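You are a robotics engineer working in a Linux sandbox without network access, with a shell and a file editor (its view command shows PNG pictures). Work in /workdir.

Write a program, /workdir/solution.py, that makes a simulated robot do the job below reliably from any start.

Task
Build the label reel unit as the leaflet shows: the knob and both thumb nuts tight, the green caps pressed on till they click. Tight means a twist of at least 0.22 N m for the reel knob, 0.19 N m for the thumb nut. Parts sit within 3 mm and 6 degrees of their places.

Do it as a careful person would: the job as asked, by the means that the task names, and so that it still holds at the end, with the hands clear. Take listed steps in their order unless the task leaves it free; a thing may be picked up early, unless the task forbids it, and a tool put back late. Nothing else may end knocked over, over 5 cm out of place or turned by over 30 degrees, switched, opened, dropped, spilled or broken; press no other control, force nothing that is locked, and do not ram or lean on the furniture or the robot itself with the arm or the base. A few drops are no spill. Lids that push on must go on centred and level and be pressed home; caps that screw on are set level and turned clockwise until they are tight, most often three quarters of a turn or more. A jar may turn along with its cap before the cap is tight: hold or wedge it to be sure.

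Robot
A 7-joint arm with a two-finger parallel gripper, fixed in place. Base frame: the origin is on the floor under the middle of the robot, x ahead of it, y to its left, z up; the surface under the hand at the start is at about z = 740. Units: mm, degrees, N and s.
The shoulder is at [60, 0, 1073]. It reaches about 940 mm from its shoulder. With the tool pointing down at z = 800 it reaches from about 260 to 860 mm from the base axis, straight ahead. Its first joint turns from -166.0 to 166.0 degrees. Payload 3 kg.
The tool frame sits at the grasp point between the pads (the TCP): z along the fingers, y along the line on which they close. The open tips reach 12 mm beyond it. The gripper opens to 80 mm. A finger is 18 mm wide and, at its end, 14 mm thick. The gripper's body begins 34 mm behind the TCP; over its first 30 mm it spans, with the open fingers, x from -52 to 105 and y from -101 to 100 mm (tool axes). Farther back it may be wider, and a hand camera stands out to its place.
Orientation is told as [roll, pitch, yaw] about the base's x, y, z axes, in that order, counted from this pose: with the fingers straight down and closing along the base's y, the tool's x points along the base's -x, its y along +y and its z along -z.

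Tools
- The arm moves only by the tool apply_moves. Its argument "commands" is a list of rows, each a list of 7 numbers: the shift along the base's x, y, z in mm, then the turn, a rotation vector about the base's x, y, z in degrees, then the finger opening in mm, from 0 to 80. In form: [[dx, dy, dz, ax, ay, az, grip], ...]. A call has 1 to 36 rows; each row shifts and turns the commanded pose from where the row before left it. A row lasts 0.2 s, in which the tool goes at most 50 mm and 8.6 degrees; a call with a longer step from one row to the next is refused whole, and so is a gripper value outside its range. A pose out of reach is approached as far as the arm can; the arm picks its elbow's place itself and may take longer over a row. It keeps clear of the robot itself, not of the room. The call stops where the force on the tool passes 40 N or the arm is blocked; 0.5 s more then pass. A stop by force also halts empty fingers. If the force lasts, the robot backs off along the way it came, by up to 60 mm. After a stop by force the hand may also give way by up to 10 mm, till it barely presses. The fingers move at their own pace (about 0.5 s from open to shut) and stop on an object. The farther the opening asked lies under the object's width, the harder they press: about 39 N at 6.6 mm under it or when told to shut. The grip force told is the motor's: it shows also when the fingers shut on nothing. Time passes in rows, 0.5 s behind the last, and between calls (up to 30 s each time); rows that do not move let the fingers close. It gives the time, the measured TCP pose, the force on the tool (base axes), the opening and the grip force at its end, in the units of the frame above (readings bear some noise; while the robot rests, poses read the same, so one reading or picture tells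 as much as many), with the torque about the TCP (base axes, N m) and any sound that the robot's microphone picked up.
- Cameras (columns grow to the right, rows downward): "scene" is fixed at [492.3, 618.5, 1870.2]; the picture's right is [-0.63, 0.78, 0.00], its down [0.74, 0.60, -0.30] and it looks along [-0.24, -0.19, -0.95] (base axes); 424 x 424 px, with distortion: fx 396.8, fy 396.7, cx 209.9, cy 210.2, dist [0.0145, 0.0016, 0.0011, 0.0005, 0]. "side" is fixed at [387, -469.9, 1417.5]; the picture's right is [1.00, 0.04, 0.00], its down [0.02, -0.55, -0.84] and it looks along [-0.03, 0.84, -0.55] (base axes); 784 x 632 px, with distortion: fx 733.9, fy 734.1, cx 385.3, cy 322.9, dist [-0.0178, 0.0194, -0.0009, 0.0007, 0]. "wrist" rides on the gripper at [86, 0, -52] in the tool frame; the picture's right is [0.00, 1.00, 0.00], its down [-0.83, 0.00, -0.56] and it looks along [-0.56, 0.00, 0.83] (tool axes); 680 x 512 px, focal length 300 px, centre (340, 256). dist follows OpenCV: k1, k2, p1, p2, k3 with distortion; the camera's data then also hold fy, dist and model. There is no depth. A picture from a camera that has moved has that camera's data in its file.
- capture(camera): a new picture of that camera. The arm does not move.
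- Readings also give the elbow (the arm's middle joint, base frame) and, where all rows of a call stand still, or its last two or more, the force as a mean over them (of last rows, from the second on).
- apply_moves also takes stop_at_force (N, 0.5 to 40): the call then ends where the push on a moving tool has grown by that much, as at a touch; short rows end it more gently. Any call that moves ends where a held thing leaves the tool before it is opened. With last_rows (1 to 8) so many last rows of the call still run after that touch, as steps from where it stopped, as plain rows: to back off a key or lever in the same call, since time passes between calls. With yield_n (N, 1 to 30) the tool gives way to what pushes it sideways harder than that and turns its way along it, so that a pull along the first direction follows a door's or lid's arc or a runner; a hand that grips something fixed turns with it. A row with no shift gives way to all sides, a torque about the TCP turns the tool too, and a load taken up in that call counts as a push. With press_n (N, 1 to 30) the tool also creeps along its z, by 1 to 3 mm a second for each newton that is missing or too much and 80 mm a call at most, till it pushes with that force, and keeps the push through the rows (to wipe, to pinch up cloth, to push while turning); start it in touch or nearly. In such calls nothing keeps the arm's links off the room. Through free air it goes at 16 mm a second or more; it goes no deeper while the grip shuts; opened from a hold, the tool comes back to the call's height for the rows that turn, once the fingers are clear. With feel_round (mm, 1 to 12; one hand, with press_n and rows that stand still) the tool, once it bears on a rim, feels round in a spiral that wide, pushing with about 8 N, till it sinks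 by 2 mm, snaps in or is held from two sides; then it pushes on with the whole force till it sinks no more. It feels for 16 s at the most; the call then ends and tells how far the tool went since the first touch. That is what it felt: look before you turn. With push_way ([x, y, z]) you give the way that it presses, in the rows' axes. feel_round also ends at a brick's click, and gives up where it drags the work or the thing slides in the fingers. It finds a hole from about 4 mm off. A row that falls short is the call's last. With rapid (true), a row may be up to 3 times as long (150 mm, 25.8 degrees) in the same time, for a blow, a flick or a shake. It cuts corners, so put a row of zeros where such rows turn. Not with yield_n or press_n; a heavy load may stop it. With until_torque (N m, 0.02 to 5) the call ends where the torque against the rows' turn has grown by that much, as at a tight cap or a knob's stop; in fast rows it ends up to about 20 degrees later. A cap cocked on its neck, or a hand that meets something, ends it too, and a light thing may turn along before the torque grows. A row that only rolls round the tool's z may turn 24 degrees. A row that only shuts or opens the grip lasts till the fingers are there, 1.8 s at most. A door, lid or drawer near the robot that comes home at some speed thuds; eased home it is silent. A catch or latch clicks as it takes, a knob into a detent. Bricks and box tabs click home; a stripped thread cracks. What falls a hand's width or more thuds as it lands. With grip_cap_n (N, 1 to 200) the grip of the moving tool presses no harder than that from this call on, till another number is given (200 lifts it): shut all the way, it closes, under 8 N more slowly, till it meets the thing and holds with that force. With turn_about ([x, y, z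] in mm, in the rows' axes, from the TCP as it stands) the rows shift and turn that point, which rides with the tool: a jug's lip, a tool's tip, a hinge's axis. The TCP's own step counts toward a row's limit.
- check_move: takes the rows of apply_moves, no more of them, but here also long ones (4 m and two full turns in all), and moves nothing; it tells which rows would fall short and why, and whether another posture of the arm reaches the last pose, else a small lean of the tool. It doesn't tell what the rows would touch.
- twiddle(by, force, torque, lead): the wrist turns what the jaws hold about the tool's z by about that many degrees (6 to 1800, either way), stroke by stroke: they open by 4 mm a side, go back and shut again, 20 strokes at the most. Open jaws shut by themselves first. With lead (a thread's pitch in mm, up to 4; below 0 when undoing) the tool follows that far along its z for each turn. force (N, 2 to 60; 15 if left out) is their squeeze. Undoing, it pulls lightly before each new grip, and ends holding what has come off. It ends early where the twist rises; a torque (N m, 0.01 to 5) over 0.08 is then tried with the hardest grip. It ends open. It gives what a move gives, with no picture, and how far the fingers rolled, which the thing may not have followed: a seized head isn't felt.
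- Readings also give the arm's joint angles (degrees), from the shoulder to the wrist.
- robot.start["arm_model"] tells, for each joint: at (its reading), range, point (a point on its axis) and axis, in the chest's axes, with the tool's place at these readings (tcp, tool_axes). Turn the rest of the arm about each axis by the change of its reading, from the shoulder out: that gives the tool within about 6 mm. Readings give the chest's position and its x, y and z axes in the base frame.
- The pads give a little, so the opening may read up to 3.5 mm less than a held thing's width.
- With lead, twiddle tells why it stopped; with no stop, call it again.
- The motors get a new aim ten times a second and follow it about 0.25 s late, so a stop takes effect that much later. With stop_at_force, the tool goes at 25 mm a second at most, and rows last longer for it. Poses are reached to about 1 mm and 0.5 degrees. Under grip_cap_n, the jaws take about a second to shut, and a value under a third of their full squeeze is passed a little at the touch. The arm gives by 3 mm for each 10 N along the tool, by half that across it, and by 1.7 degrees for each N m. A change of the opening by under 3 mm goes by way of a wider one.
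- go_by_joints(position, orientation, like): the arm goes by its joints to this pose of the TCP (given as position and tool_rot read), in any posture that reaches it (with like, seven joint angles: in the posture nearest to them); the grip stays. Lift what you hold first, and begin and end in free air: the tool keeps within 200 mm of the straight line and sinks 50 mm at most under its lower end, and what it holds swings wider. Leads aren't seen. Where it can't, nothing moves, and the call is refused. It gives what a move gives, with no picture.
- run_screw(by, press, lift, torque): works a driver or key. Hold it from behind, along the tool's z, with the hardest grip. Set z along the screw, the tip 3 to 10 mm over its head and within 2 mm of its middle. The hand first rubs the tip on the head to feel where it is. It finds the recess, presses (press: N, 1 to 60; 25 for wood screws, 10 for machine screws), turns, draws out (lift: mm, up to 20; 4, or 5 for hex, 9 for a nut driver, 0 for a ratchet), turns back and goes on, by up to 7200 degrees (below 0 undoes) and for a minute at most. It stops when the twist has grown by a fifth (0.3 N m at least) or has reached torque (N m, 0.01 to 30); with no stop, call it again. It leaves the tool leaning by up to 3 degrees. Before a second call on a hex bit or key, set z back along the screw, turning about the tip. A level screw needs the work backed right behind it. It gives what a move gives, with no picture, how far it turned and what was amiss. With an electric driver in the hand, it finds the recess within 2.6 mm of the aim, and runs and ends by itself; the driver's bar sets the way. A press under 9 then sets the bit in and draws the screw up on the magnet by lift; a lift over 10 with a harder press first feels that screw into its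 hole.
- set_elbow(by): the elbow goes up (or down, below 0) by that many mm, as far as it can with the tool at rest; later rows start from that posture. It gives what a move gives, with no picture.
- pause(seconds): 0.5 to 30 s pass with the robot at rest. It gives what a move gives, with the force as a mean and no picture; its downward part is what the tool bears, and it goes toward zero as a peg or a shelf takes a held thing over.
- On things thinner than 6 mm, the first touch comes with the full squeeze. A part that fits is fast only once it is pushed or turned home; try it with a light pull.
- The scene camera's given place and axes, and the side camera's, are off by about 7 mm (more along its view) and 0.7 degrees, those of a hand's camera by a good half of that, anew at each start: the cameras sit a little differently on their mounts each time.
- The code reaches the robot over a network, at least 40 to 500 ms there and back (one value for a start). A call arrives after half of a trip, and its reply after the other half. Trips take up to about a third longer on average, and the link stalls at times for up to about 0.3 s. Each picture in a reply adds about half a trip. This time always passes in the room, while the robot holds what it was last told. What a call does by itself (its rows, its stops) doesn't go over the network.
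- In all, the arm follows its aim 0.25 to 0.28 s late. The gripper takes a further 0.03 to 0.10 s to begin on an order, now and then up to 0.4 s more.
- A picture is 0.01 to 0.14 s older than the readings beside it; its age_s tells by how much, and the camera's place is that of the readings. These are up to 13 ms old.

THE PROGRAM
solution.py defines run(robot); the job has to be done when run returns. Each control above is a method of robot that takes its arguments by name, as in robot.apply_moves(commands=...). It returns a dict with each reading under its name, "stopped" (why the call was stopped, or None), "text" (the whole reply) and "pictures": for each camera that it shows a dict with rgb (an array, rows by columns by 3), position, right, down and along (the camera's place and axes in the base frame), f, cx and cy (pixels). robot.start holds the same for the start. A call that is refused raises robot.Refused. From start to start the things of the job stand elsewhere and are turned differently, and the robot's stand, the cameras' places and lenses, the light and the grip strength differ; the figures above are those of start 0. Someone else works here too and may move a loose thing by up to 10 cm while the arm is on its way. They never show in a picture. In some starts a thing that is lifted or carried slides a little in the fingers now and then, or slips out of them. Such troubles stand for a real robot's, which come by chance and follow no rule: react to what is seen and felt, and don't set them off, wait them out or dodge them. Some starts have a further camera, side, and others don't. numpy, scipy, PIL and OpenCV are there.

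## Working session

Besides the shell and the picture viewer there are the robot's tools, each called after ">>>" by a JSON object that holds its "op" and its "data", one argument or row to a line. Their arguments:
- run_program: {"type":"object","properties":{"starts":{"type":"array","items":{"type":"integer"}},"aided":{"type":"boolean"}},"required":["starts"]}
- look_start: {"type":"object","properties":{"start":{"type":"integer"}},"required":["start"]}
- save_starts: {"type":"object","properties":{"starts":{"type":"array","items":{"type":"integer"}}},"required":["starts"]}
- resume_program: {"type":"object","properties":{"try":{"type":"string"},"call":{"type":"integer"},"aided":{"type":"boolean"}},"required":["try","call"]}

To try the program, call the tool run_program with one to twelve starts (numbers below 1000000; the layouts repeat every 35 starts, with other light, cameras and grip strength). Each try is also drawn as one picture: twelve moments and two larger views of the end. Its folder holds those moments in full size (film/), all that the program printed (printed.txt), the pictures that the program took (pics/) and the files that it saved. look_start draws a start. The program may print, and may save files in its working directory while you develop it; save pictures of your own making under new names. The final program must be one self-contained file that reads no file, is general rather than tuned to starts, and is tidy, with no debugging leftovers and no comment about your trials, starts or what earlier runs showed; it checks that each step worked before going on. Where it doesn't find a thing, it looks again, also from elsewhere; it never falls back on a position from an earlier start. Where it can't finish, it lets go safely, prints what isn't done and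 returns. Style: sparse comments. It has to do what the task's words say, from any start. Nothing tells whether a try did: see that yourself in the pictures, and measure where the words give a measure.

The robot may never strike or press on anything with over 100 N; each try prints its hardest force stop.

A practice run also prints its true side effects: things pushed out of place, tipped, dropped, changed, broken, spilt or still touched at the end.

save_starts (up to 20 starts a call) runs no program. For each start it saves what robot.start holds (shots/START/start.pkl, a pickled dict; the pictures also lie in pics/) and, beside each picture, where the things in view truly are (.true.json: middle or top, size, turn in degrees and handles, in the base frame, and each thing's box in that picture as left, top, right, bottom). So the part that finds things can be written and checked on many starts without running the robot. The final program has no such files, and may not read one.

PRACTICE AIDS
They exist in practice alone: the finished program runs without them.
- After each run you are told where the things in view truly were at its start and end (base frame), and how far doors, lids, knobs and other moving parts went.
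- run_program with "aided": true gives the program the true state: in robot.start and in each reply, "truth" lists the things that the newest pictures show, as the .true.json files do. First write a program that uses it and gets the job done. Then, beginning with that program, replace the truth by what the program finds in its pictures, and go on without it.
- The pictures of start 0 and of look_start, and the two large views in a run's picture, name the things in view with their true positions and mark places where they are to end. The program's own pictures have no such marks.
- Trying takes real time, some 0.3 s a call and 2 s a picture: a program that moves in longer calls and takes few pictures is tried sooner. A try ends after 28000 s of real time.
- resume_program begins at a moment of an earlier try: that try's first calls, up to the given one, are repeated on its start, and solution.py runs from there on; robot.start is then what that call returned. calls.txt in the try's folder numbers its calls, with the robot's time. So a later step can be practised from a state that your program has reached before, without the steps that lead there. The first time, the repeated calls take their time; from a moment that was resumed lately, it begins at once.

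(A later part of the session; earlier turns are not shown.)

```bash
cd /workdir; cat dev/src/60_worker.py
```

```text
def raised(pose, z):
    return np.array([*pose[:2], z, *pose[3:]])


def pose_for(held, point, yaw):
    """The hand pose that stands the held part upright on point."""
    pitch = np.degrees(np.arctan2(held.axes[0, 2], -held.axes[2, 2]))
    return np.array([*(point - hand_axes(yaw, pitch) @ held.origin), yaw, pitch])


def seen_hold(kind, held, view):
    """The part's place in the hand as the view shows it; it stays as it was unless the view clearly says otherwise."""
    hand = view.hand
    freedom = np.zeros((3, 6))
    freedom[:2, :3] = hand.axes.T[[0, 2]] * 0.5
    freedom[2, 3:] = hand.axes[:, 1]
    frame, share = fit_edges(kind, hand.carry(held), [view], freedom, (3, 2, 1.5))
    wide, wide_share = fit_edges(kind, hand.carry(held), [view], 4 * freedom, (14, 8, 4, 2, 1.5))
    log("  hold", hand.locate(frame).origin - held.origin, share, hand.locate(wide).origin - held.origin, wide_share)  #dev
    return hand.locate(wide) if wide_share > share + 0.2 else held


def room(relief, pose, opening):
    """The sideways margin that the hand keeps as it comes straight down to pose; 0 if it would touch."""
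    fingers, body = map(hand_frame(pose).outward, hand_points(round(opening)))
    best = 0
    for margin in (2, 4, 8, 14):
        if relief.clearance(fingers, margin) < 1.5 or relief.clearance(body, margin + 4) < 1 + margin / 2:
            break
        best = margin
    return best


class Worker:
    """Finds, takes and carries parts without touching anything else."""
    SURVEY = ((-270, 130), (-270, -110), (50, -170), (330, -110), (330, 140), (30, 150))
    SQUEEZE = 30.0

    def __init__(self, robot):
        self.robot, self.arm = robot, Arm(robot)
        self.bench = self.part = self.held = None

    def move(self, frames):
        stop = self.arm.follow(frames)
        if stop:
            log("STOP", stop)  #dev
            raise Trouble(f"the arm was stopped on its way ({stop})")

    def outline(self):
        """Points of the hand and of what it holds, in the tool frame."""
        points = hand_points(round(self.arm.width if self.part else max(self.arm.width, self.arm.grip)))
        return np.concatenate([*points, self.held.outward(self.part.kind.skin)] if self.part else points)

    def travel(self, goal):
        for _ in range(3):
            self.move(self.route(goal))
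            if self.arm.is_at(hand_frame(goal)):
                return
            log("  NOT THERE", self.arm.hand.origin - goal[:3], self.arm.reply["joint angles"])  #dev
            self.arm.aim = self.arm.hand
        raise Trouble("the arm does not reach its goal")

    def route(self, goal):
        """Frames that lead straight up as far as needed, over, and straight down to goal."""
        arm, start = self.arm, self.arm.pose
        path = arm.arc(start, goal)
        if self.bench is not None:
            relief, outline = self.bench.relief(self.part), self.outline()
            np.maximum(relief.heights, self.bench.z + 60, out=relief.heights)
            for height in np.arange(min(start[2], goal[2]), 1200, 12):
                first, last = raised(start, max(start[2], height)), raised(goal, max(goal[2], height))
                path = [first] + arm.arc(first, last)
                if all(relief.clearance(hand_frame(pose).outward(outline), 30) > 20 for pose in path):
                    break
        frames = [hand_frame(pose) for pose in path]
        frames = arm.line(arm.aim, frames[0], 30) + frames + arm.line(frames[-1], hand_frame(goal), 25)
        return frames + frames[-1:]

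    def look_at(self, target, distance=280, roll=0, pitch=25):
        pose = self.arm.viewpoint(target, distance, roll, pitch)
        if self.bench is not None:
            relief, outline = self.bench.relief(self.part), self.outline()
            while relief.clearance(hand_frame(pose).outward(outline), 30) < 20:
                distance += 20
                pose = self.arm.viewpoint(target, distance, roll, pitch)
        self.travel(pose)
        return self.arm.look()

    def find_plate(self):
        """Finds the plate, and sets the wrist camera right by views of it from all sides."""
        arm = self.arm
        views = [View(picture, arm.hand if name == "wrist" else None)
                 for name, picture in self.robot.start["pictures"].items()]
        guesses = sorted((match_plate(view, (200, 0), 750, 6.0, 6) for view in views), key=lambda guess: -guess[0])
        places = [plate.origin for score, plate in guesses if score > 0.4]
        places += [np.array([*(arm.shoulder + 600 * turn("z", azimuth)[:, 0])[:2], BENCH_Z]) for azimuth in (60, 25, -10, 95)]
        for place in places:
            score, plate = match_plate(self.look_at(place, 420, 0, 30), place, 250, 4.0, 3)
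            if score < 0.5:
                continue
            views = [self.look_at(plate.origin, 380, 0, 30)]
            _, plate = match_plate(views[0], plate.origin, 30, 2.5, 2)
            plate, _, share = fit_plate(views, plate, arm.mount, (5, 3))
            log("plate", score, share)  #dev
            if share < 0.3:
                continue
            for sight in ((270, -70, 12), (250, 0, 0), (260, 80, 30), (260, 170, 8)):
                views.append(self.look_at(plate.origin + 15 * UP, *sight))
            plate, mount, share = fit_plate(views, plate, arm.mount, (8, 5, 3, 2, 1.5))
            self.travel(arm.viewpoint(plate.origin, 380, 90, 20))
            log("plate", plate.origin, plate.yaw, "mount", mount, share)  #dev
            if share > 0.55:
                arm.mount = mount
                return plate, views
        raise Trouble("the base plate was not found")

    def scan(self, plate, again=0):
        """Views of the whole bench; each further scan looks from other places."""
        shift = 50 * min(again, 1) * turn("z", 100 * again)[:, 0]
        return [self.look_at(plate.outward(np.add([x, y, -PLATE_HEIGHT], shift)), 400 if y > 145 else 350, 0, 25)
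                for x, y in self.SURVEY]

    def survey(self):
        plate, views = self.find_plate()
        views += self.scan(plate)
        bench = self.bench = Bench(plate, views)
        for again in range(3):
            if again:
                views = self.classified(self.scan(plate, again)) + views[:5]
            for kind in KINDS:
                for _ in range(kind.count - sum(part.kind is kind for part in bench.parts)):
                    frame = bench.find(kind, views)
                    if frame is not None:
                        bench.parts.append(Part(kind, frame))
            if len(bench.parts) == sum(kind.count for kind in KINDS):
                break
        bench.add_clutter()

    def classified(self, views):
        for view in views:
            view.classify(self.bench.colour)
        return views

    def recover(self, part):
        """Looks for a missing part: round its last place from several sides, then all over the bench."""
        views, place = [], part.middle
        for roll, pitch, distance in ((0, 30, 330), (70, 10, 300), (-70, 10, 300)):
            views += self.classified([self.look_at(place, distance, roll, pitch)])
            frame = self.bench.find(part.kind, views, (place, 220), part) if len(views) > 1 else None
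            if frame is not None:
                break
        for again in (1, 2):
            if frame is None:
                frame = self.bench.find(part.kind, self.classified(self.scan(self.bench.plate, again)), (place, 2000), part)
        if frame is None:
            raise Trouble(f"the {part.kind.name} is nowhere to be seen")
        part.frame, part.missing = frame, False

    def sight(self, part):
        """A fresh view of the part and of its neighbours."""
        for _ in range(3):
            if part.missing:
                self.recover(part)
            view, = self.classified([self.look_at(part.middle)])
            self.bench.follow(view)
            if not part.missing:
                return view
        raise Trouble(f"the {part.kind.name} could not be made out")

    def grasps(self, part):
        """Hand poses round the part, each with its cost and with the part's place in the hand."""
        kind, frame = part.kind, part.frame
        yaws = np.arange(0, 360, 7.5) if kind.round else frame.yaw + np.array([0, 180])
        for yaw, pitch, extra in itertools.product(yaws, np.arange(-35, 46, 5.0), (0.0, 2.0, 4.5)):
            pose = np.array([*frame.outward((kind.hold + extra) * UP), yaw, pitch])
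            if self.arm.reaches(pose):
                yield pose, extra + abs(pitch) / 6 + abs(self.arm.roll(pose)) / 60

    @staticmethod
    def in_hand(part, hand):
        """The part's frame in the hand, with the turn that its symmetry leaves free taken out."""
        held = hand.locate(part.frame)
        spin = 90 - bearing(held.axes[1])
        if not part.kind.round:
            spin -= round(spin / 90) % 2 * 90
        return Frame(held.origin, held.axes @ turn("z", -spin))

    def plan(self, part, suits, relief):
        """The best grasp as (cost, pose, opening, direct); direct tells that it will do for fitting the part."""
        best = (np.inf, None, None, False)
        for pose, cost in sorted(self.grasps(part), key=lambda grasp: grasp[1]):
            if cost >= best[0]:
                break
            hand = hand_frame(pose)
            width = part.kind.width(hand.axes[:, 1] @ part.frame.axes)
            for gap, penalty in ((8, 0), (4, 4)):
                opening = min(width + 2 * gap, 80)
                total = cost + penalty + {0: np.inf, 2: 13, 4: 5, 8: 1.5, 14: 0}[room(relief, pose, opening)]
                if total < best[0]:
                    direct = part.upright and suits(self.in_hand(part, hand))
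                    total += 12 * (not direct) + 3 * relief.hides(part.middle[None], hand.outward(LENS) + 40 * UP)[0]
                    best = min(best, (total, pose, opening, direct), key=lambda grasp: grasp[0])
        return best

    def close_look(self, part, pose, view, relief):
        """Measures the part's place from above the grasp; tells whether it is still there."""
        arm, bench, kind = self.arm, self.bench, part.kind
        outline = part.frame.outward(kind.corners)
        for lift in (40, 70, 110):
            if relief.hides(outline + UP, hand_frame(pose).outward(LENS) + lift * UP).mean() < 0.4:
                break
        self.travel(raised(pose, pose[2] + lift))
        close, = self.classified([arm.look()])
        before = part.frame
        bench.follow(close)
        if part.missing or np.linalg.norm(part.frame.origin - before.origin) > 8:
            return False
        _, seen = colour_match(kind, part.frame, [close], np.zeros((1, 3)), 2.0, relief)
        sure, frame = bench.settle(kind, part.frame, [close] if seen[0] > 0.6 else [view], relief)
        log("  near", sure, seen[0], frame.origin - before.origin, frame.origin[2] - bench.z)  #dev
        part.frame, part.missing = frame, sure < 0.45
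        return not part.missing

    def take(self, part, pose, opening, view):
        """Grips the part and lifts it; tells whether that worked."""
        arm, kind, planned = self.arm, part.kind, part.frame
        arm.grip = opening
        if not self.close_look(part, pose, view, self.bench.relief(part)):
            return False
        relief = self.bench.relief(part)
        spin = 0 if kind.round and part.upright else Frame([0, 0, 0], part.frame.axes @ planned.axes.T).yaw
        pose = np.array([*(part.middle + turn("z", spin) @ (pose[:3] - planned.outward(kind.middle))), pose[3] + spin, pose[4]])
        if not room(relief, raised(pose, pose[2] + 1), opening):
            return False
        above, close = (hand_frame(raised(pose, pose[2] + lift)) for lift in (32, 5))
        self.move(arm.line(arm.aim, above, 10))
        stop = arm.follow(arm.line(above, close, 4) + arm.line(close, hand_frame(pose), 1.5), stop_at_force=7)
        if stop and arm.hand.origin[2] > pose[2] + 2.5:
            state(self, "  BLOCKED")  #dev
            arm.shift(40 * UP)
            return False
        if stop:
            arm.shift(1.5 * UP)
        arm.set_grip(0, grip_cap_n=self.SQUEEZE)
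        arm.rest()
        width = kind.width(arm.hand.axes[:, 1] @ part.frame.axes)
        log("  grip", arm.width, "of", width, arm.reply["finger_force"], "at", arm.hand.origin - pose[:3], "j", np.round(arm.reply["joint angles"]).astype(int).tolist().__repr__())  #dev
        if not -4.5 < arm.width - width < 1.5:
            arm.set_grip(opening)
            arm.shift(40 * UP)
            return False
        self.part, self.held = part, self.in_hand(part, arm.hand)
        self.held.origin[1] -= self.held.outward(kind.middle)[1]
        self.lift(relief)
        return True

    def lift(self, relief):
        """Lifts the part, sliding it out first if its rim lies under the plate."""
        arm, skin = self.arm, self.arm.hand.carry(self.held).outward(self.part.kind.skin) + 2 * UP
        plate = self.bench.plate

        def covered(points):
            return (np.abs(plate.inward(points)[:, :2]) < np.add(PLATE_HALF, 4)).all(1).any()

        if self.part.kind is FLANGE and covered(skin) and skin[:, 2].min() < plate.origin[2] - 8:
            outline = arm.hand.outward(self.outline()) + 2 * UP
            ways = [(length, way) for length in range(6, 60, 4) for way in circle(24) if not covered(skin + length * way)]
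            fouls = [sum((points[:, 2] < relief.under(points, 2)).sum()
                         for points in (outline + share * length * way for share in (0.5, 1.0))) + length / 10
                     for length, way in ways]
            length, way = ways[int(np.argmin(fouls))]
            log("  slide out", length, way, min(fouls))  #dev
            self.move(arm.line(arm.aim, Frame(arm.aim.origin + 2 * UP, arm.aim.axes), 2))
            arm.shift(length * way, 4, stop_at_force=8)
        self.move(arm.line(arm.aim, Frame(arm.aim.origin + 25 * UP, arm.aim.axes), 8))

    def check_hold(self):
        """Measures how the part sits in the fingers now."""
        arm, kind = self.arm, self.part.kind
        view, = self.classified([arm.look()])
        keep_hold(kind, self.held)  #dev
        self.held = seen_hold(kind, self.held, view)

    def let_go(self, gap=6.0):
        arm, part = self.arm, self.part
        part.frame = arm.hand.carry(self.held)
        self.part = self.held = None
        arm.set_grip(arm.width + 2 * gap + 2)
        arm.shift(30 * UP, 10)

    def lose(self, part):
        """Notes that the part has fallen from the hand."""
        place = self.arm.hand.origin
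        log("  SLIPPED", self.arm.reply["stopped"], self.bench.plate.inward(place), self.arm.reply.get("sounds", ""))  #dev
        part.frame, part.missing = level_frame(*place[:2], self.bench.z, part.frame.yaw), True
        self.part = self.held = None
        self.arm.shift(30 * UP)
        self.arm.rest(2.0)

    def bottom(self):
        return self.arm.hand.outward(self.held.origin)

    def centre(self, point):
        """Brings the middle of the part's underside to point."""
        for tolerance in (0.5, 0.8, 1.2):
            self.arm.ease_to(Frame(self.arm.aim.origin + point - self.bottom(), self.arm.aim.axes))
            log("  centred", point - self.bottom())  #dev
            if np.linalg.norm((point - self.bottom())[:2]) < tolerance:
                break

    def lower(self, z, stride=2.0, force=7.0):
        """Lowers the part till its underside is at z or it meets something."""
        return self.arm.shift((z - self.bottom()[2]) * UP, stride, stop_at_force=force)

    def set_down(self, suits):
        """Stands the held part on a free spot from where it can be taken better."""
        arm, bench, part = self.arm, self.bench, self.part
        relief, here, roll = bench.relief(part), arm.hand.origin, arm.roll(arm.pose)
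        spots = bench.plate.outward(ground_grid((-330, -200), (420, 150), 25.0, -PLATE_HEIGHT).reshape(-1, 3))
        free = relief.under(spots, int(part.kind.radius) + 24) < bench.z + 1
        spots = sorted((spot for spot in spots[free] if 400 < arm.radius(spot) < 740), key=lambda spot: np.linalg.norm(spot - here))
        for wanted, spot, change in itertools.product((8, 2), spots, (0, 45, -45, 90, -90, 135, -135, 180)):
            pose = pose_for(self.held, spot, arm.azimuth(spot) + roll + change)
            if arm.reaches(pose) and room(relief, raised(pose, pose[2] + 4), arm.width + 14) >= wanted:
                if self.plan(Part(part.kind, hand_frame(pose).carry(self.held)), suits, relief)[0] < 17 - wanted:
                    break
        else:
            raise Trouble(f"there is no free spot for the {part.kind.name}")
        log("  set down", bench.plate.inward(spot), pose)  #dev
        self.travel(raised(pose, pose[2] + 25))
        self.check_hold()
        if not self.lower(spot[2] + 6, 3):
            self.lower(spot[2] - 3, 1.2, 5.0)
        state(self, "  stood")  #dev
        self.let_go()
        part.frame = level_frame(*part.frame.origin[:2], bench.z, part.frame.yaw)

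    def fetch(self, part, suits):
        """Takes the part in a way that suits, if need be after standing it somewhere else."""
        for _ in range(8):
            view = self.sight(part)
            cost, pose, opening, direct = self.plan(part, suits, self.bench.relief(part))
            if pose is None:
                raise Trouble(f"the hand cannot get at the {part.kind.name}")
            log("  plan", cost, self.bench.plate.inward(pose[:3]), "pitch", pose[4], "roll", self.arm.roll(pose), opening, direct)  #dev
            if self.take(part, pose, opening, view):
                if direct:
                    return
                self.set_down(suits)
        raise Trouble(f"the {part.kind.name} could not be taken")
```

```bash
cd /workdir; cat dev/src/70_build.py dev/src/20_plate.py dev/devlog.py dev/build.py dev/lg.sh dev/dbg.py
```

```text
class Seat:
    """A part's place on the plate. The part meets its shaft at height entry and may be let go at height release."""

    def __init__(self, kind, place, height, entry, release=None, yaw=0.0):
        self.kind, self.place, self.height, self.entry, self.yaw = kind, place, height, entry, yaw
        self.release = height if release is None else release


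STEPS = (
    Seat(COLLAR, SPINDLE, 0.0, SPINDLE_TOP, 78.0),
    Seat(FLANGE, SPINDLE, 14.0, SPINDLE_TOP, 74.0),
    Seat(ROLL, SPINDLE, 18.0, SPINDLE_TOP, 30.0),
    Seat(FLANGE, SPINDLE, 78.0, SPINDLE_TOP),
    Seat(KNOB, SPINDLE, 107.5, SPINDLE_TOP),
    Seat(PRESSURE, PRESSURE_SHAFT, 2.5, SHAFT_TOP, 6.0),
    Seat(DRIVE, DRIVE_SHAFT, 2.5, SHAFT_TOP, 6.0),
    Seat(SENSOR, np.mean(PINS, axis=0), 0.0, PIN_TOP, yaw=90.0),
    *(Seat(GUIDE, place, 2.5, SHAFT_TOP, 6.0) for place in GUIDE_SHAFTS),
    *(Seat(CAP, place, 67.5, SHAFT_TOP) for place in GUIDE_SHAFTS),
    Seat(BAR, np.mean(POSTS, axis=0), POST_TOP, STUD_TOP),
    *(Seat(NUT, place, 88.0, STUD_TOP) for place in POSTS),
)
# For each threaded part: its pitch, the twist to tighten it with in N m, and its height when it is home.
THREADS = {KNOB: (1.25, 0.32, 100.0), NUT: (1.0, 0.28, 82.0)}


class Builder(Worker):
    """Puts the parts in their places."""

    def point(self, seat, height):
        return self.bench.plate.outward([*seat.place, height])

    def approach(self, seat, held, relief):
        """The best yaw for putting the held part in its place, and how low the hand can take it; None if there is none."""
        kind, plate, options = seat.kind, self.bench.plate, []
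        opening = kind.width([0, 1, 0]) + 10
        for change in np.arange(-180, 180, 15) if kind.round else (0, 180):
            yaw = plate.yaw + seat.yaw + change
            pose = pose_for(held, self.point(seat, seat.release), yaw)
            if self.arm.reaches(pose) and self.arm.reaches(raised(pose, pose[2] + seat.entry - seat.release + 10)):
                margin = room(relief, pose, opening)
                if margin >= 4:
                    options.append((abs(wrap(yaw - plate.yaw - 90)) / 30 - min(margin, 8), yaw))
        if not options:
            return None
        yaw, lowest = min(options)[1], seat.release
        while lowest > seat.height and room(relief, pose_for(held, self.point(seat, lowest - 2), yaw), opening) >= 4:
            lowest -= 2
        return yaw, max(lowest, seat.height)

    def suits(self, seat):
        """Makes the test of whether a hold will do for this seat."""
        relief, verdicts = self.bench.relief(), {}

        def test(held):
            pitch = pose_for(held, np.zeros(3), 0.0)[4]
            key = (round(pitch), round(held.origin[2]), round(held.axes[1, 1]))
            if key not in verdicts:
                level = abs(pitch) < (4 if seat.kind in (KNOB, NUT, CAP) else 36)
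                verdicts[key] = level and key[2] == 1 and self.approach(seat, held, relief) is not None
            return verdicts[key]

        return test

    def frame(self, seat, height):
        return self.bench.plate.carry(level_frame(*seat.place, height, seat.yaw))

    def height(self):
        return self.bottom()[2] - self.bench.plate.origin[2]

    def insert(self, seat):
        """Lowers the held part on to its shaft, feeling for the way where it catches."""
        arm, base = self.arm, self.bench.plate.origin[2]
        for _ in range(2):
            yaw, lowest = self.approach(seat, self.held, self.bench.relief(self.part))
            self.travel(pose_for(self.held, self.point(seat, seat.entry + 18), yaw))
            held = self.held
            self.check_hold()
            if self.held is held:
                break
            if not self.suits(seat)(self.held):
                raise Trouble(f"the {seat.kind.name} has shifted in the fingers")
        self.centre(self.point(seat, seat.entry + 6))
        lands = lowest <= seat.height
        for attempt in range(5):
            stop = self.lower(base + lowest - 3 * lands, 2.0 if self.height() > seat.entry - 25 else 3.0, 8.0)
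            log("  down", self.bench.plate.inward(self.bottom()), "want", lowest, bool(stop))  #dev
            if not stop or self.height() < lowest + 2.5:
                return
            if attempt == 0 or not lands and attempt < 3:
                arm.press(7, 6, yield_n=1.5)
            else:
                arm.press(8, feel_round=4)
            state(self, "  pressed")  #dev
            if self.height() < lowest + 2.5:
                return
        arm.shift((seat.entry + 15 - self.height()) * UP, 3)
        raise Trouble(f"the {seat.kind.name} does not go on")

    def sight_seat(self, seat, heights):
        """At which of these heights a picture shows the part on its shaft; None if at none."""
        kind, relief = seat.kind, self.bench.relief(self.step_part)
        view, = self.classified([self.arm.look()])
        frame = self.frame(seat, heights[0])
        scores, seen = colour_match(kind, frame, [view], (heights - heights[0])[:, None] * UP, 1.5)
        start = self.frame(seat, heights[scores.argmax()])
        fit, share = fit_edges(kind, start, [view], np.diag([0.1, 0.1, 2.0, 0, 0, 0])[:3], (3, 2, 1.5))
        nominal, share0 = fit_edges(kind, self.frame(seat, seat.height), [view], np.diag([0.1, 0.1, 2.0, 0, 0, 0])[:3], (3, 2, 1.5))
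        log("  seat", seat.height, "best", heights[scores.argmax()], scores.max(), self.bench.plate.inward(fit.origin) - [*seat.place, seat.height], share,  #dev
            "nominal", np.interp(seat.height, heights, scores), self.bench.plate.inward(nominal.origin)[2] - seat.height, share0)  #dev

    def snap_on(self, seat):
        """Presses the held cap till it clicks."""
        for force in (10, 14, 18):
            if "snap" not in self.arm.sounds:
                self.arm.press(force)
        log("  cap", "snap" in self.arm.sounds, self.height())  #dev
        self.let_go(4)

    def tighten(self, seat):
        """Screws the part down from where it sits on its thread."""
        arm, (lead, twist, home) = self.arm, THREADS[seat.kind]
        self.part = self.held = None
        for _ in range(6):
            reply = arm.read(self.robot.twiddle(by=1440, force=15, torque=twist, lead=lead), adopt=True)
            state(self, "  twiddle")  #dev
            if reply["stopped"]:
                break
        log(reply["text"].split("chest axes")[1][50:])  #dev
        arm.set_grip(0, grip_cap_n=200)
        for k in range(2):
            state(self, "  gripped")  #dev
            arm.follow([Frame(arm.aim.origin, turn("z", -1.0 * k) @ arm.aim.axes) for k in range(1, 21)], until_torque=twist)
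            state(self, "  proof")  #dev
            break
        arm.set_grip(arm.width + 14)
        arm.shift(30 * UP, 10)

    def fit(self, seat):
        kind = seat.kind
        log("==", kind.name)  #dev
        for _ in range(10):
            parts = [part for part in self.bench.parts if part.kind is kind and not part.fitted]
            if not parts:
                raise Trouble(f"no {kind.name} was found")
            part = self.step_part = parts[0]
            try:
                self.fetch(part, self.suits(seat))
                self.arm.sounds = ""
                self.insert(seat)
            except Slipped:
                self.lose(part)
                continue
            if kind in THREADS:
                self.tighten(seat)
            elif kind is CAP:
                self.snap_on(seat)
            else:
                self.let_go(4)
            self.sight_seat(seat, np.arange(seat.height - 9, seat.entry, 1.0))
            part.frame, part.fitted = self.frame(seat, THREADS[kind][2] if kind in THREADS else seat.height), True
            snapshot(self)  #dev
            return
        raise Trouble(f"the {kind.name} keeps slipping")


def run(robot):
    robot = Counted(robot)  #dev
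    builder = Builder(robot)
    try:
        builder.survey()
        snapshot(builder)  #dev
        for seat in STEPS:
            builder.fit(seat)
        builder.arm.shift(60 * UP)
        log("ALL DONE")  #dev
    except Exception:
        log(traceback.format_exc())  #dev
def ground_grid(low, high, cell, z):
    x, y = np.meshgrid(np.arange(low[0], high[0], cell), np.arange(low[1], high[1], cell))
    return np.stack([x, y, np.full_like(x, z)], axis=-1)


def best_match(cues, grid, paint, radius, yaws):
    """Slides the pattern paint(x, y) over cues laid out on grid: (score, frame) of its best place."""
    step = grid[0, 1] - grid[0, 0]
    half = int(radius / np.linalg.norm(step))
    patch = ground_grid((-half, -half), (half + 1, half + 1), 1.0, 0.0) * np.linalg.norm(step)
    cues = (cues + np.random.default_rng(0).normal(0, 0.05, cues.shape)).astype(np.float32)
    best = (0.0, None)
    for yaw in yaws:
        x, y, _ = np.moveaxis(patch @ turn("z", yaw), -1, 0)
        scores = cv2.matchTemplate(cues, paint(x, y).astype(np.float32), cv2.TM_CCOEFF_NORMED)
        _, score, _, (i, j) = cv2.minMaxLoc(scores)
        if score > best[0]:
            best = (score, level_frame(*grid[j + half, i + half], yaw + bearing(step)))
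    return best


def match_plate(view, middle, span, cell, step):
    """Best match of the dark plate with its white label within span of middle: (score, frame)."""
    def paint(x, y):
        dark = -1.3 * ((np.abs(x) < PLATE_HALF[0]) & (np.abs(y) < PLATE_HALF[1]))
        label = (x > LABEL[0]) & (x < LABEL[1]) & (y > LABEL[2]) & (y < LABEL[3])
        return np.dstack([np.where(label, 2.0, dark), dark])

    grid = ground_grid(np.subtract(middle[:2], span + 175), np.add(middle[:2], span + 175), cell, BENCH_Z + PLATE_HEIGHT)
    pixels = view.project(grid)
    shown = view.shows(pixels)
    if shown.sum() * cell ** 2 < 200 ** 2:
        return 0.0, None
    logs = np.log(view.sample(cv2.GaussianBlur(view.linear, (0, 0), 0.7), pixels) + 0.003)
    cues = np.dstack([logs.mean(2), 3 * (logs[..., 1] - logs[..., 0])])
    cues = np.clip(cues - np.median(cues[shown], axis=0), -1.5, 1.5) * shown[..., None]
    return best_match(cues, grid, paint, 175, np.arange(0, 360, step))


def plate_edges(eye):
    """Edge points of the bare plate seen from eye: points, tangents, outward ways, signs."""
    rows = []

    def line(start, end, outward, sign, count):
        start, end = np.array(start, float), np.array(end, float)
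        for t in np.linspace(0, 1, count + 2)[1:-1]:
            rows.append([*(start + t * (end - start)), *unit(end - start), *outward, sign])

    def shaft(place, radius, low, high, count):
        foot = np.array([*place, 0.0])
        towards = (eye - foot) * [1, 1, 0]
        share = min(radius / np.linalg.norm(towards), 0.99)
        for side in (-1, 1):
            outward = unit(towards) * share + side * np.cross(UP, unit(towards)) * np.sqrt(1 - share ** 2)
            line(foot + radius * outward + low * UP, foot + radius * outward + high * UP, outward, 0, count)

    x, y = PLATE_HALF
    for side in (-1, 1):
        if side * eye[0] < x - 10:
            line((side * x, -y, -1.2), (side * x, y, -1.2), (side, 0, 0), 1, 20)
        if side * eye[1] < y - 10:
            line((-x, side * y, -1.2), (x, side * y, -1.2), (0, side, 0), 1, 30)
    for side, x, y in ((-1, LABEL[0], LABEL[2]), (1, LABEL[1], LABEL[3])):
        line((LABEL[0], y, 0.2), (LABEL[1], y, 0.2), (0, side, 0), -1, 20)
        line((x, LABEL[2], 0.2), (x, LABEL[3], 0.2), (side, 0, 0), -1, 5)
    for place in SHAFTS:
        foot = np.array([*place, 0.0])
        for outward in circle(12):
            height = 0.0 if outward @ (eye - foot) > 0 else 2.6
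            rows.append([*(foot + 6.5 * outward + height * UP), *np.cross(UP, outward), *outward, -1])
        shaft(place, 3.9, 45, 72, 6)
    for place in POSTS:
        shaft(place, 5.95, 15, 65, 10)
        shaft(place, 2.95, 75, 93, 5)
    shaft(SPINDLE, 5.9, 50, 95, 16)
    rows = np.array(rows)
    return rows[:, :3], rows[:, 3:6], rows[:, 6:9], rows[:, 9]


def fit_plate(views, plate, mount, reaches):
    """Fits the plate's place and the wrist camera's mount to the edges; also gives the share that fit."""
    values = np.array([*plate.origin, plate.yaw, *mount])
    stiffness = np.array([0.1, 0.1, 0.1, 1.0, 1.0, 1.0]) * (1 if len(views) > 2 else 30)
    for reach in reaches:
        plate, sightings, expected = level_frame(*values[:4]), [], 0
        for view in views:
            view.camera = view.corrected(values[4:])
            points, tangents, outward, sign = plate_edges(plate.inward(view.camera.origin))
            pixels, across = view.edge_directions(plate.outward(points), tangents @ plate.axes.T, outward @ plate.axes.T)
            edges, found, visible = view.find_edges(pixels, across, reach, sign)
            sightings.append((view, points[found], edges[found], across[found]))
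            expected += visible.sum()

        def misses(trial):
            frame = level_frame(*trial[:4])
            gaps = [((edges - view.project(frame.outward(points), view.corrected(trial[4:]))) * across).sum(1)
                    for view, points, edges, across in sightings]
            return np.concatenate(gaps + [trial[4:] * stiffness])

        fit = least_squares(misses, values, loss="soft_l1", f_scale=0.3, max_nfev=15)
        values = fit.x
    for view in views:
        view.camera = view.corrected(values[4:])
    return level_frame(*values[:4]), values[4:], (np.abs(fit.fun[:-6]) < 0.7).sum() / max(expected, 100)
import pickle,time,traceback
_LOG=[None]; _ARM=[None]; _CALLS=[0]
def _f(x):
    if isinstance(x,(np.ndarray,list,tuple)) and len(x) and not isinstance(x[0],str): return '['+' '.join(f'{v:.1f}' for v in np.ravel(x))+']'
    if isinstance(x,(float,np.floating)): return f'{x:.2f}'
    return str(x)
def log(*a):
    if _LOG[0] is None: _LOG[0]=open('log.txt','w')
    print(f'{_CALLS[0]}|{_ARM[0].reply["t"]:.0f}' if _ARM[0] else '',*map(_f,a),file=_LOG[0],flush=True)
def state(job,tag):
    r=job.arm.reply
    known=('stopped','text','t','position','tool_rot','force','moment','width','finger_force','joint angles','elbow','chest position','chest axes','pictures','mean force','truth',"joints allow a turn about the tool's z of",'stops so far')
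    log(tag,'tcp',job.bench.plate.inward(job.arm.hand.origin),'F',job.arm.force,'Mz',r['moment'][2],'w',r['width'],r['finger_force'],(r['stopped'] or '')[:70],*[f'{k}:{r[k]}'[:200] for k in r if k not in known and not k.startswith('stopped in')])
class Counted:
    def __init__(s,robot): s._r=robot; s.start=robot.start; s.Refused=robot.Refused
    def __getattr__(s,n):
        f=getattr(s._r,n)
        def g(**k):
            _CALLS[0]+=1; return f(**k)
        return g
_VIEWS=[]
def keep(view):
    _VIEWS.append((_CALLS[0],view.hand.origin,view.hand.axes,view.opening))
    pickle.dump(_VIEWS,open('hands.pkl','wb'))
def snapshot(job):
    b=job.bench
    pickle.dump(dict(plate=(b.plate.origin,b.plate.axes),mount=job.arm.mount,colour=b.colour,heights=b.fixed.heights.astype(np.float16),top=b.top,bare=b.bare.astype(np.float16),
      parts=[(p.kind.name,p.frame.origin,p.frame.axes,p.fitted) for p in b.parts]),open(f'state{_CALLS[0]}.pkl','wb'))
_HOLDS=[]
def keep_hold(kind,held):
    _HOLDS.append((_CALLS[0],kind.name,held.origin.copy(),held.axes.copy())); pickle.dump(_HOLDS,open('holds.pkl','wb'))
import sys,glob
final='final' in sys.argv
src=[open(f).read().rstrip('\n')+'\n' for f in sorted(glob.glob('/workdir/dev/src/*.py'))]
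if final: src=[''.join(l for l in s.splitlines(True) if not l.rstrip().endswith('#dev')) for s in src]; extra=[]
else: extra=[open('/workdir/dev/'+f).read() for f in ['devlog.py']+sys.argv[1:]]
open('/workdir/solution.py','w').write('\n\n'.join(src+extra))
#!/bin/bash
# lg.sh RUN [from-pattern]
for d in /workdir/runs/$1*; do echo "#### $d"; sed -n "/${2:-==}/,\$p" $d/log.txt | grep -v '^ *[~^]*$' | cut -c1-${W:-200}; done
exec(open('/workdir/dev/load.py').read()); exec(open('/workdir/dev/devlog.py').read())
import json
np.set_printoptions(suppress=True,linewidth=200,precision=2)
def log(*a): print(*map(_f,a))
_s=open('/workdir/dev/x3.py').read(); exec(_s[:_s.index('def put(')])
class Run:
    def __init__(s,name,state=None):
        s.dir=glob.glob(f'/workdir/runs/{name}*')[0]; s.hands=pickle.load(open(s.dir+'/hands.pkl','rb'))
        s.pics=sorted(glob.glob(s.dir+'/pics/*_wrist.png'),key=lambda f:int(os.path.basename(f).split('_')[0]))[1:]
        s.states={int(os.path.basename(f)[5:-4]):f for f in glob.glob(s.dir+'/state*.pkl')}
        s.arm=type('A',(),{})(); s.bench=None
        if s.states: restore(s,s.states[min(s.states)])
    def at(s,call): restore(s,s.states[max(k for k in s.states if k<=call)]); return s.bench
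    def view(s,call):
        k=max(i for i,h in enumerate(s.hands) if h[0]<=call); f=s.pics[k]; _,o,a,w=s.hands[k]
        j=json.load(open(f[:-4]+'.json')); j=j.get('camera',j)
        pic=dict(j,rgb=cv2.imread(f)[...,::-1]); v=View(pic,Frame(o,a),w)
        if s.bench is not None: v.camera=v.corrected(s.arm.mount); v.classify(s.bench.colour)
        return v
def draw(v,items=(),gamma=.8,scale=1):
    im=cv2.resize((255*(v.rgb[...,::-1]/255.)**gamma).astype(np.uint8),None,fx=scale,fy=scale,interpolation=cv2.INTER_CUBIC)
    for kind,f in items:
        p,_,_=kind.edges(f.inward(v.camera.origin),2.5,False)
        for q in (v.project(f.outward(p))+.5)*scale-.5: cv2.circle(im,tuple((q*16).astype(int)),10,(255,0,255),-1,cv2.LINE_AA,4)
    return im
def show(ims,n=3): cv2.imwrite('/workdir/dev/t.png',tile(list(ims),n))
```

```bash
cd /workdir; W=230 dev/lg.sh 015_start1
```

```text
#### /workdir/runs/015_start1
37|62 == spacer collar
40|97   plan 0.67 [-161.6 -91.7 -5.0] pitch 0.00 roll -40.36 42.02 True
43|103   near 0.95 1.00 [0.4 0.0 0.0] 0.00
47|110   grip 25.10 of 26.04 26.80 at [-1.3 0.0 0.4] j [53, 28, -4, 138, 7, 15, 36]
51|116   hold [0.6 0.0 0.0] 0.97 [0.7 0.0 -0.0] 0.97
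52|120   centred [-0.4 -0.5 -1.2]
53|123   centred [-0.2 1.1 0.5]
54|126   centred [0.5 0.2 0.9]
55|131   down [-75.2 15.5 70.7] want 70.00 False
59|135   seat 0.00 best 0.00 0.86 [-0.3 -0.2 0.1] 0.78 nominal 0.86 0.11 0.78
59|135 == reel flange
62|140   plan 0.06 [18.3 -114.7 -0.5] pitch 0.00 roll -3.67 46.09 True
65|145   near 0.91 0.88 [0.2 0.1 0.0] 0.00
69|152   grip 29.40 of 30.12 27.10 at [-0.4 0.1 -1.4] j [36, 28, -8, 138, 14, 15, -6]
69|152   slide out 22 [-0.7 -0.7 0.0] 2.20
75|161   hold [0.5 -0.0 -0.3] 0.75 [0.5 -0.0 -0.3] 0.75
76|165   centred [-0.5 -0.5 -0.2]
77|168   centred [-0.2 0.7 -0.1]
78|174   down [-74.5 15.2 67.0] want 66.00 False
82|178   seat 14.00 best 15.00 0.92 [0.4 0.1 -0.2] 0.77 nominal 0.90 -0.23 0.77
82|178 == label roll
85|183   plan 0.00 [-288.7 -5.9 38.0] pitch 0.00 roll 0.03 75.25 True
88|188   near 0.96 1.00 [0.3 0.4 0.0] 0.00
92|194   grip 58.10 of 59.26 26.50 at [-1.0 -0.7 -0.5] j [59, 32, 1, 119, -1, 30, 1]
96|201   hold [0.2 0.0 -0.1] 0.88 [0.2 0.0 -0.1] 0.88
97|204   centred [0.4 -1.3 -0.3]
98|207   centred [0.4 0.5 -0.8]
100|218   down [-75.0 14.5 26.6] want 28.00 False
104|222   seat 18.00 best 19.00 0.33 [0.1 -0.1 -0.4] 0.66 nominal 0.33 -0.35 0.66
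104|222 == reel flange
107|227   plan 0.00 [-255.2 -130.4 -0.5] pitch 0.00 roll 0.08 46.03 True
110|232   near 0.90 1.00 [0.5 0.5 0.0] 0.00
114|238   grip 29.70 of 30.06 27.40 at [-0.7 0.0 1.2] j [59, 25, 0, 143, -1, 12, 0]
118|245   hold [0.3 0.0 -0.2] 0.74 [0.3 0.0 -0.2] 0.74
119|248   centred [0.6 -0.9 1.1]
120|251   centred [-0.2 0.4 0.2]
121|256   down [-74.6 15.0 78.0] want 78.00 False
125|261   seat 78.00 best 78.00 0.59 [0.2 0.2 0.1] 0.71 nominal 0.59 0.11 0.71
125|261 == reel knob
128|265   plan 0.04 [-248.9 70.0 -2.0] pitch 0.00 roll -2.36 51.83 True
131|270   near 0.88 1.00 [0.1 -0.5 0.0] 0.00
135|277   grip 35.00 of 35.85 27.20 at [0.0 0.1 -1.0] j [56, 45, -1, 102, 2, 34, 1]
139|283   hold [-2.4 0.0 1.0] 0.74 [-2.9 -0.0 1.2] 0.76
140|286   centred [0.1 0.7 -1.8]
141|289   centred [0.2 0.5 1.0]
142|291   down [-75.1 14.4 107.7] want 107.50 True
143|358   twiddle tcp [-75.1 14.8 121.5] F [0.1 -0.1 -0.2] Mz 0.02 w 54.60 0.00  fingers rolled:1040.0 strokes:7
144|422   twiddle tcp [-75.1 14.5 118.8] F [-0.2 -0.0 0.0] Mz 0.00 w 54.60 0.00  fingers rolled:900.0 strokes:6
145|469     [ t at the wrist rose to the torque asked for   ]
145|469   twiddle tcp [-74.5 15.3 118.8] F [-0.1 -0.1 -0.2] Mz 0.04 w 55.10 0.00 the twist at the wrist rose to the torque asked for fingers rolled:291.0 strokes:6
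145|469 0]]
fingers rolled: 291.0
strokes: 6
stopped: the twist at the wrist rose to the torque asked for
146|471   gripped tcp [-74.4 15.4 118.9] F [0.1 -0.1 0.3] Mz -0.02 w 34.60 26.80 
147|478   proof tcp [-74.2 15.2 119.0] F [-0.6 2.0 1.0] Mz 0.22 w 35.30 27.30 
151|482   seat 107.50 best 98.50 0.92 [-0.4 -0.3 -7.8] 0.67 nominal 0.47 0.29 0.14
151|482 == pressure roller
154|487   plan 0.02 [145.2 -190.4 38.0] pitch 0.00 roll -0.95 37.82 True
157|492   near 0.96 1.00 [-0.4 0.2 0.0] 0.00
161|498   grip 21.70 of 21.82 26.70 at [-1.8 -0.3 -0.8] j [26, 21, -15, 141, 16, 20, -10]
165|505   hold [0.1 -0.0 0.3] 0.89 [0.1 0.0 0.3] 0.88
166|509   centred [-0.5 -1.1 1.1]
167|512   centred [0.7 0.6 0.5]
168|515   centred [-0.2 0.4 -1.6]
169|517   down [76.0 -34.6 75.0] want 2.50 True
170|519   pressed tcp [74.7 -35.2 121.2] F [-0.5 -0.6 1.4] Mz 0.01 w 21.70 27.40 
171|526   down [76.7 -35.7 2.3] want 2.50 True
175|530   seat 2.50 best 2.50 0.70 [-0.6 -0.7 -0.1] 0.78 nominal 0.70 -0.12 0.78
175|530 == drive roller
178|535   plan 2.51 [365.5 95.9 38.0] pitch -15.00 roll -0.54 41.82 True
181|540   near 0.93 1.00 [-0.5 -0.5 0.0] 0.00
185|547   grip 25.30 of 26.15 26.80 at [1.2 -0.7 0.9] j [11, 71, -6, 49, 7, 45, -2]
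189|556   hold [-0.4 -0.0 -0.2] 0.54 [-0.4 0.0 -0.2] 0.54
190|559   centred [-0.1 -0.1 0.2]
192|569   down [51.1 -35.1 1.8] want 2.50 True
196|574   seat 2.50 best 1.50 0.42 [0.6 -0.9 -0.5] 0.64 nominal 0.42 -0.50 0.62
196|574 == label sensor
199|580   plan 4.64 [-318.4 186.3 22.0] pitch -20.00 roll -78.31 56.00 True
202|586   near 0.99 1.00 [0.5 -0.3 0.0] 0.00
206|592   grip 39.50 of 40.34 26.70 at [0.2 0.0 1.2] j [68, 65, -11, 60, -12, 54, 92]
210|600   hold [-0.5 0.0 0.5] 1.00 [-0.5 0.0 0.5] 1.00
211|603   centred [0.3 0.3 -0.4]
212|607   down [-64.8 -58.1 0.4] want 0.00 True
216|611   seat 0.00 best 0.00 1.00 [0.2 0.8 -0.4] 1.00 nominal 1.00 -0.35 1.00
216|611 == guide roller
219|616   plan 3.68 [270.1 174.9 38.0] pitch -20.00 roll 21.10 34.02 True
222|621   near 0.93 1.00 [0.3 -0.7 0.0] 0.00
226|628   grip 17.60 of 18.02 27.00 at [1.6 -0.1 -0.0] j [16, 75, -1, 43, 12, 44, -29]
230|636   hold [-0.2 -0.0 0.1] 0.60 [-2.6 -0.0 3.1] 0.55
231|640   centred [1.5 -1.0 0.3]
232|643   centred [-0.9 0.9 0.9]
233|646   centred [0.9 0.5 -1.3]
235|655   down [30.0 45.0 2.3] want 4.00 False
239|659   seat 2.50 best 2.50 0.65 [0.0 -0.5 -0.7] 0.87 nominal 0.65 -0.67 0.87
239|659 == guide roller
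242|666   plan 0.00 [276.0 -36.5 38.0] pitch 0.00 roll 0.16 34.02 True
245|671   near 0.93 1.00 [-0.3 -0.3 0.0] 0.00
249|678   grip 17.00 of 18.46 27.10 at [-0.3 0.4 1.2] j [16, 44, -10, 96, 10, 41, -6]
253|684   hold [-0.3 -0.0 -0.1] 0.95 [-0.3 -0.0 -0.1] 0.95
254|687   centred [0.3 0.4 0.1]
255|690   centred [-0.8 0.3 0.2]
256|693   centred [0.7 0.0 -0.7]
258|703   down [99.4 44.6 1.9] want 2.50 True
262|707   seat 2.50 best 2.50 0.80 [-0.2 -0.2 -0.6] 0.89 nominal 0.80 -0.62 0.89
262|707 == shaft cap
265|712   plan 0.06 [42.9 -201.3 -4.5] pitch 0.00 roll 3.49 32.05 True
268|717   near 0.97 1.00 [-1.8 -1.4 0.0] 0.00
272|723   grip 14.90 of 16.08 26.90 at [0.3 0.7 1.8] j [23, 22, -2, 151, 6, 7, -8]
276|730   hold [-0.2 -0.0 -0.3] 1.00 [-0.3 0.0 -0.3] 1.00
277|733   centred [-0.3 1.1 -0.5]
278|736   centred [0.6 -0.0 -0.5]
279|738   down [30.0 45.0 73.3] want 67.50 True
280|740   pressed tcp [30.0 45.3 84.1] F [-1.7 -1.3 3.6] Mz 0.03 w 14.90 26.90 
282|745     [  snap  ]
282|745   cap True 65.60
286|749   seat 67.50 best 64.50 1.00 [0.2 -0.1 -2.2] 0.68 nominal 0.87 0.08 0.39
286|749 == shaft cap
289|753   plan 13.04 [85.4 127.3 -4.5] pitch 0.00 roll 2.66 32.01 True
292|760   near 0.91 1.00 [0.3 -0.2 0.0] 0.00
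296|766   grip 15.10 of 16.01 27.00 at [2.2 0.4 0.6] j [28, 59, -2, 74, 2, 47, -3]
300|772   hold [0.3 0.0 0.1] 1.00 [0.5 0.0 0.0] 1.00
301|776   centred [0.2 -1.0 -0.0]
302|779   centred [-0.3 0.9 -0.1]
303|782   centred [0.7 -1.1 0.1]
304|784   down [99.5 45.3 75.1] want 67.50 True
305|786   pressed tcp [101.0 45.4 85.5] F [-0.8 -1.2 2.9] Mz -0.01 w 15.10 27.20 
306|788     [  snap  ]
306|788   cap True 66.70
310|793   seat 67.50 best 65.50 0.99 [0.1 -0.5 -1.9] 0.75 nominal 0.88 -1.90 0.75
310|793 == bearing bar
313|798   plan 0.73 [287.0 -194.0 -5.0] pitch 0.00 roll -43.58 38.00 True
316|803   near 0.90 1.00 [-0.7 -0.4 0.0] 0.00
320|809   grip 21.60 of 22.55 27.30 at [0.2 -0.2 -2.0] j [14, 38, -16, 120, 23, 25, 28]
324|816   hold [-0.2 0.0 0.1] 0.64 [-0.2 0.0 0.1] 0.64
325|819   centred [0.1 -1.5 -0.1]
326|822   centred [0.3 0.6 -0.1]
327|827   down [63.0 -35.3 67.8] want 68.00 False
331|831   seat 68.00 best 68.00 0.79 [-0.0 -0.3 -0.7] 0.75 nominal 0.79 -0.66 0.75
331|831 == thumb nut
334|837   plan 0.02 [-96.9 -186.3 -4.5] pitch 0.00 roll -1.45 42.42 True
337|842   near 0.91 1.00 [-0.1 -0.0 0.0] 0.00
341|848   grip 25.30 of 26.49 27.20 at [0.1 0.1 0.5] j [42, 20, -2, 155, 4, 4, -1]
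345|854   hold [-0.9 0.0 -0.5] 1.00 [-1.0 0.0 -0.4] 1.00
346|858   centred [1.3 -0.8 0.3]
347|861   centred [-0.3 0.1 -0.0]
348|863   down [14.8 -35.2 87.5] want 88.00 True
349|926   twiddle tcp [15.0 -35.1 100.9] F [0.0 -0.1 0.0] Mz -0.02 w 39.80 0.00  fingers rolled:1050.0 strokes:7
350|986   twiddle tcp [14.9 -35.2 99.2] F [0.2 0.0 -0.1] Mz -0.03 w 38.80 0.10  fingers rolled:900.0 strokes:6
351|1035     [ t at the wrist rose to the torque asked for   ]
351|1035   twiddle tcp [15.5 -35.3 98.4] F [0.0 0.1 -0.0] Mz 0.00 w 38.50 0.10 the twist at the wrist rose to the torque asked for fingers rolled:452.0 strokes:5
351|1035 0]]
fingers rolled: 452.0
strokes: 5
stopped: the twist at the wrist rose to the torque asked for
352|1037   gripped tcp [15.5 -35.3 98.4] F [0.2 0.0 0.2] Mz -0.01 w 24.50 26.80 
353|1038     [ in row 4: the torque grew by the amount asked; the commanded pose is now the measu   ]
353|1038   proof tcp [15.4 -35.3 98.4] F [0.1 0.2 0.3] Mz -0.06 w 24.50 27.10 stopped in row 4: the torque grew by the amount asked; the commanded p
357|1042   seat 88.00 best 82.00 0.99 [-0.2 -0.3 -5.8] 0.95 nominal 0.51 0.75 0.31
357|1042 == thumb nut
360|1048   plan 0.05 [408.5 -215.5 -4.5] pitch 0.00 roll -3.16 42.42 True
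363|1052   near 0.94 1.00 [-0.6 -0.4 0.0] 0.00
367|1059   grip 24.70 of 26.45 26.60 at [-0.0 1.0 0.3] j [3, 47, -16, 101, 19, 35, -9]
371|1066   hold [-0.9 0.0 0.2] 0.97 [-1.1 -0.0 0.3] 0.97
372|1069   centred [-0.4 0.4 0.0]
373|1072   centred [-0.6 0.5 0.2]
374|1075   centred [-0.0 -0.5 -0.8]
375|1078   down [112.0 -35.3 88.3] want 88.00 True
376|1140   twiddle tcp [112.2 -35.4 102.2] F [-0.2 -0.1 0.1] Mz 0.01 w 38.80 0.00  fingers rolled:1060.0 strokes:7
377|1200   twiddle tcp [112.0 -35.7 100.9] F [-0.4 0.0 0.1] Mz 0.00 w 38.80 0.10  fingers rolled:900.0 strokes:6
378|1261   twiddle tcp [112.1 -36.0 101.3] F [0.1 0.2 0.1] Mz 0.04 w 39.20 0.20  fingers rolled:541.0 strokes:7
379|1320   twiddle tcp [112.2 -35.4 103.4] F [0.0 0.0 -0.2] Mz 0.02 w 39.80 0.10  fingers rolled:650.0 strokes:6
380|1380   twiddle tcp [111.9 -35.3 104.6] F [0.1 -0.0 -0.1] Mz 0.00 w 39.40 0.00  fingers rolled:720.0 strokes:6
381|1443   twiddle tcp [112.6 -36.3 104.5] F [0.2 -0.1 0.0] Mz -0.01 w 38.90 0.00  fingers rolled:960.0 strokes:6
381|1443 0]]
fingers rolled: 960.0
strokes: 6
382|1445   gripped tcp [112.6 -36.3 104.6] F [-0.1 0.1 0.1] Mz 0.00 w 24.50 26.90 
383|1446     [ in row 3: the torque grew by the amount asked; the commanded pose is now the measu   ]
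383|1446   proof tcp [112.5 -36.2 104.6] F [0.0 -0.3 1.0] Mz 0.01 w 24.50 27.20 stopped in row 3: the torque grew by the amount asked; the commanded p
387|1450   seat 88.00 best 82.00 0.95 [-0.2 -0.2 -6.0] 0.93 nominal 0.57 -0.12 0.16
388|1452 ALL DONE
```

```bash
cd /workdir; W=200 dev/lg.sh 015_start6; W=200 dev/lg.sh 015_start4 '== bearing'; W=200 dev/lg.sh 015_start0 '== drive'
```

```text
#### /workdir/runs/015_start6
73|171 == spacer collar
73|171 Traceback (most recent call last):
  File "solution.py", line 1437, in run
    builder.fit(seat)
  File "solution.py", line 1408, in fit
    raise Trouble(f"no {kind.name} was found")
<run_path>.Trouble: no spacer collar was found
#### /workdir/runs/015_start4
352|888 == bearing bar
355|892 Traceback (most recent call last):
  File "solution.py", line 1437, in run
    builder.fit(seat)
  File "solution.py", line 1411, in fit
    self.fetch(part, self.suits(seat))
  File "solution.py", line 1255, in fetch
    raise Trouble(f"the hand cannot get at the {part.kind.name}")
<run_path>.Trouble: the hand cannot get at the bearing bar
#### /workdir/runs/015_start0
177|608 == drive roller
180|615   plan 0.24 [342.6 175.7 38.0] pitch 0.00 roll 14.41 41.88 True
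183|622   near 0.93 1.00 [-0.2 -1.3 0.0] 0.00
187|631   grip 25.20 of 25.99 27.90 at [0.7 0.2 0.8] j [38, 51, -10, 82, 10, 48, -20]
189|637     [ in row 15: the held thing left the tool; the commanded pose is now the measured on thud  ]
189|637   SLIPPED stopped in row 15: the held thing left the tool; the commanded pose is now the measured one [138.4 58.8 184.8] 
197|653   find drive roller 0.00 0.00
200|662   find drive roller 0.00 0.00
218|698   find drive roller 0.33 0.85 [683.9 291.8 752.9] FALLEN
221|706 Traceback (most recent call last):
  File "solution.py", line 1437, in run
    builder.fit(seat)
  File "solution.py", line 1411, in fit
    self.fetch(part, self.suits(seat))
  File "solution.py", line 1255, in fetch
    raise Trouble(f"the hand cannot get at the {part.kind.name}")
<run_path>.Trouble: the hand cannot get at the drive roller
```

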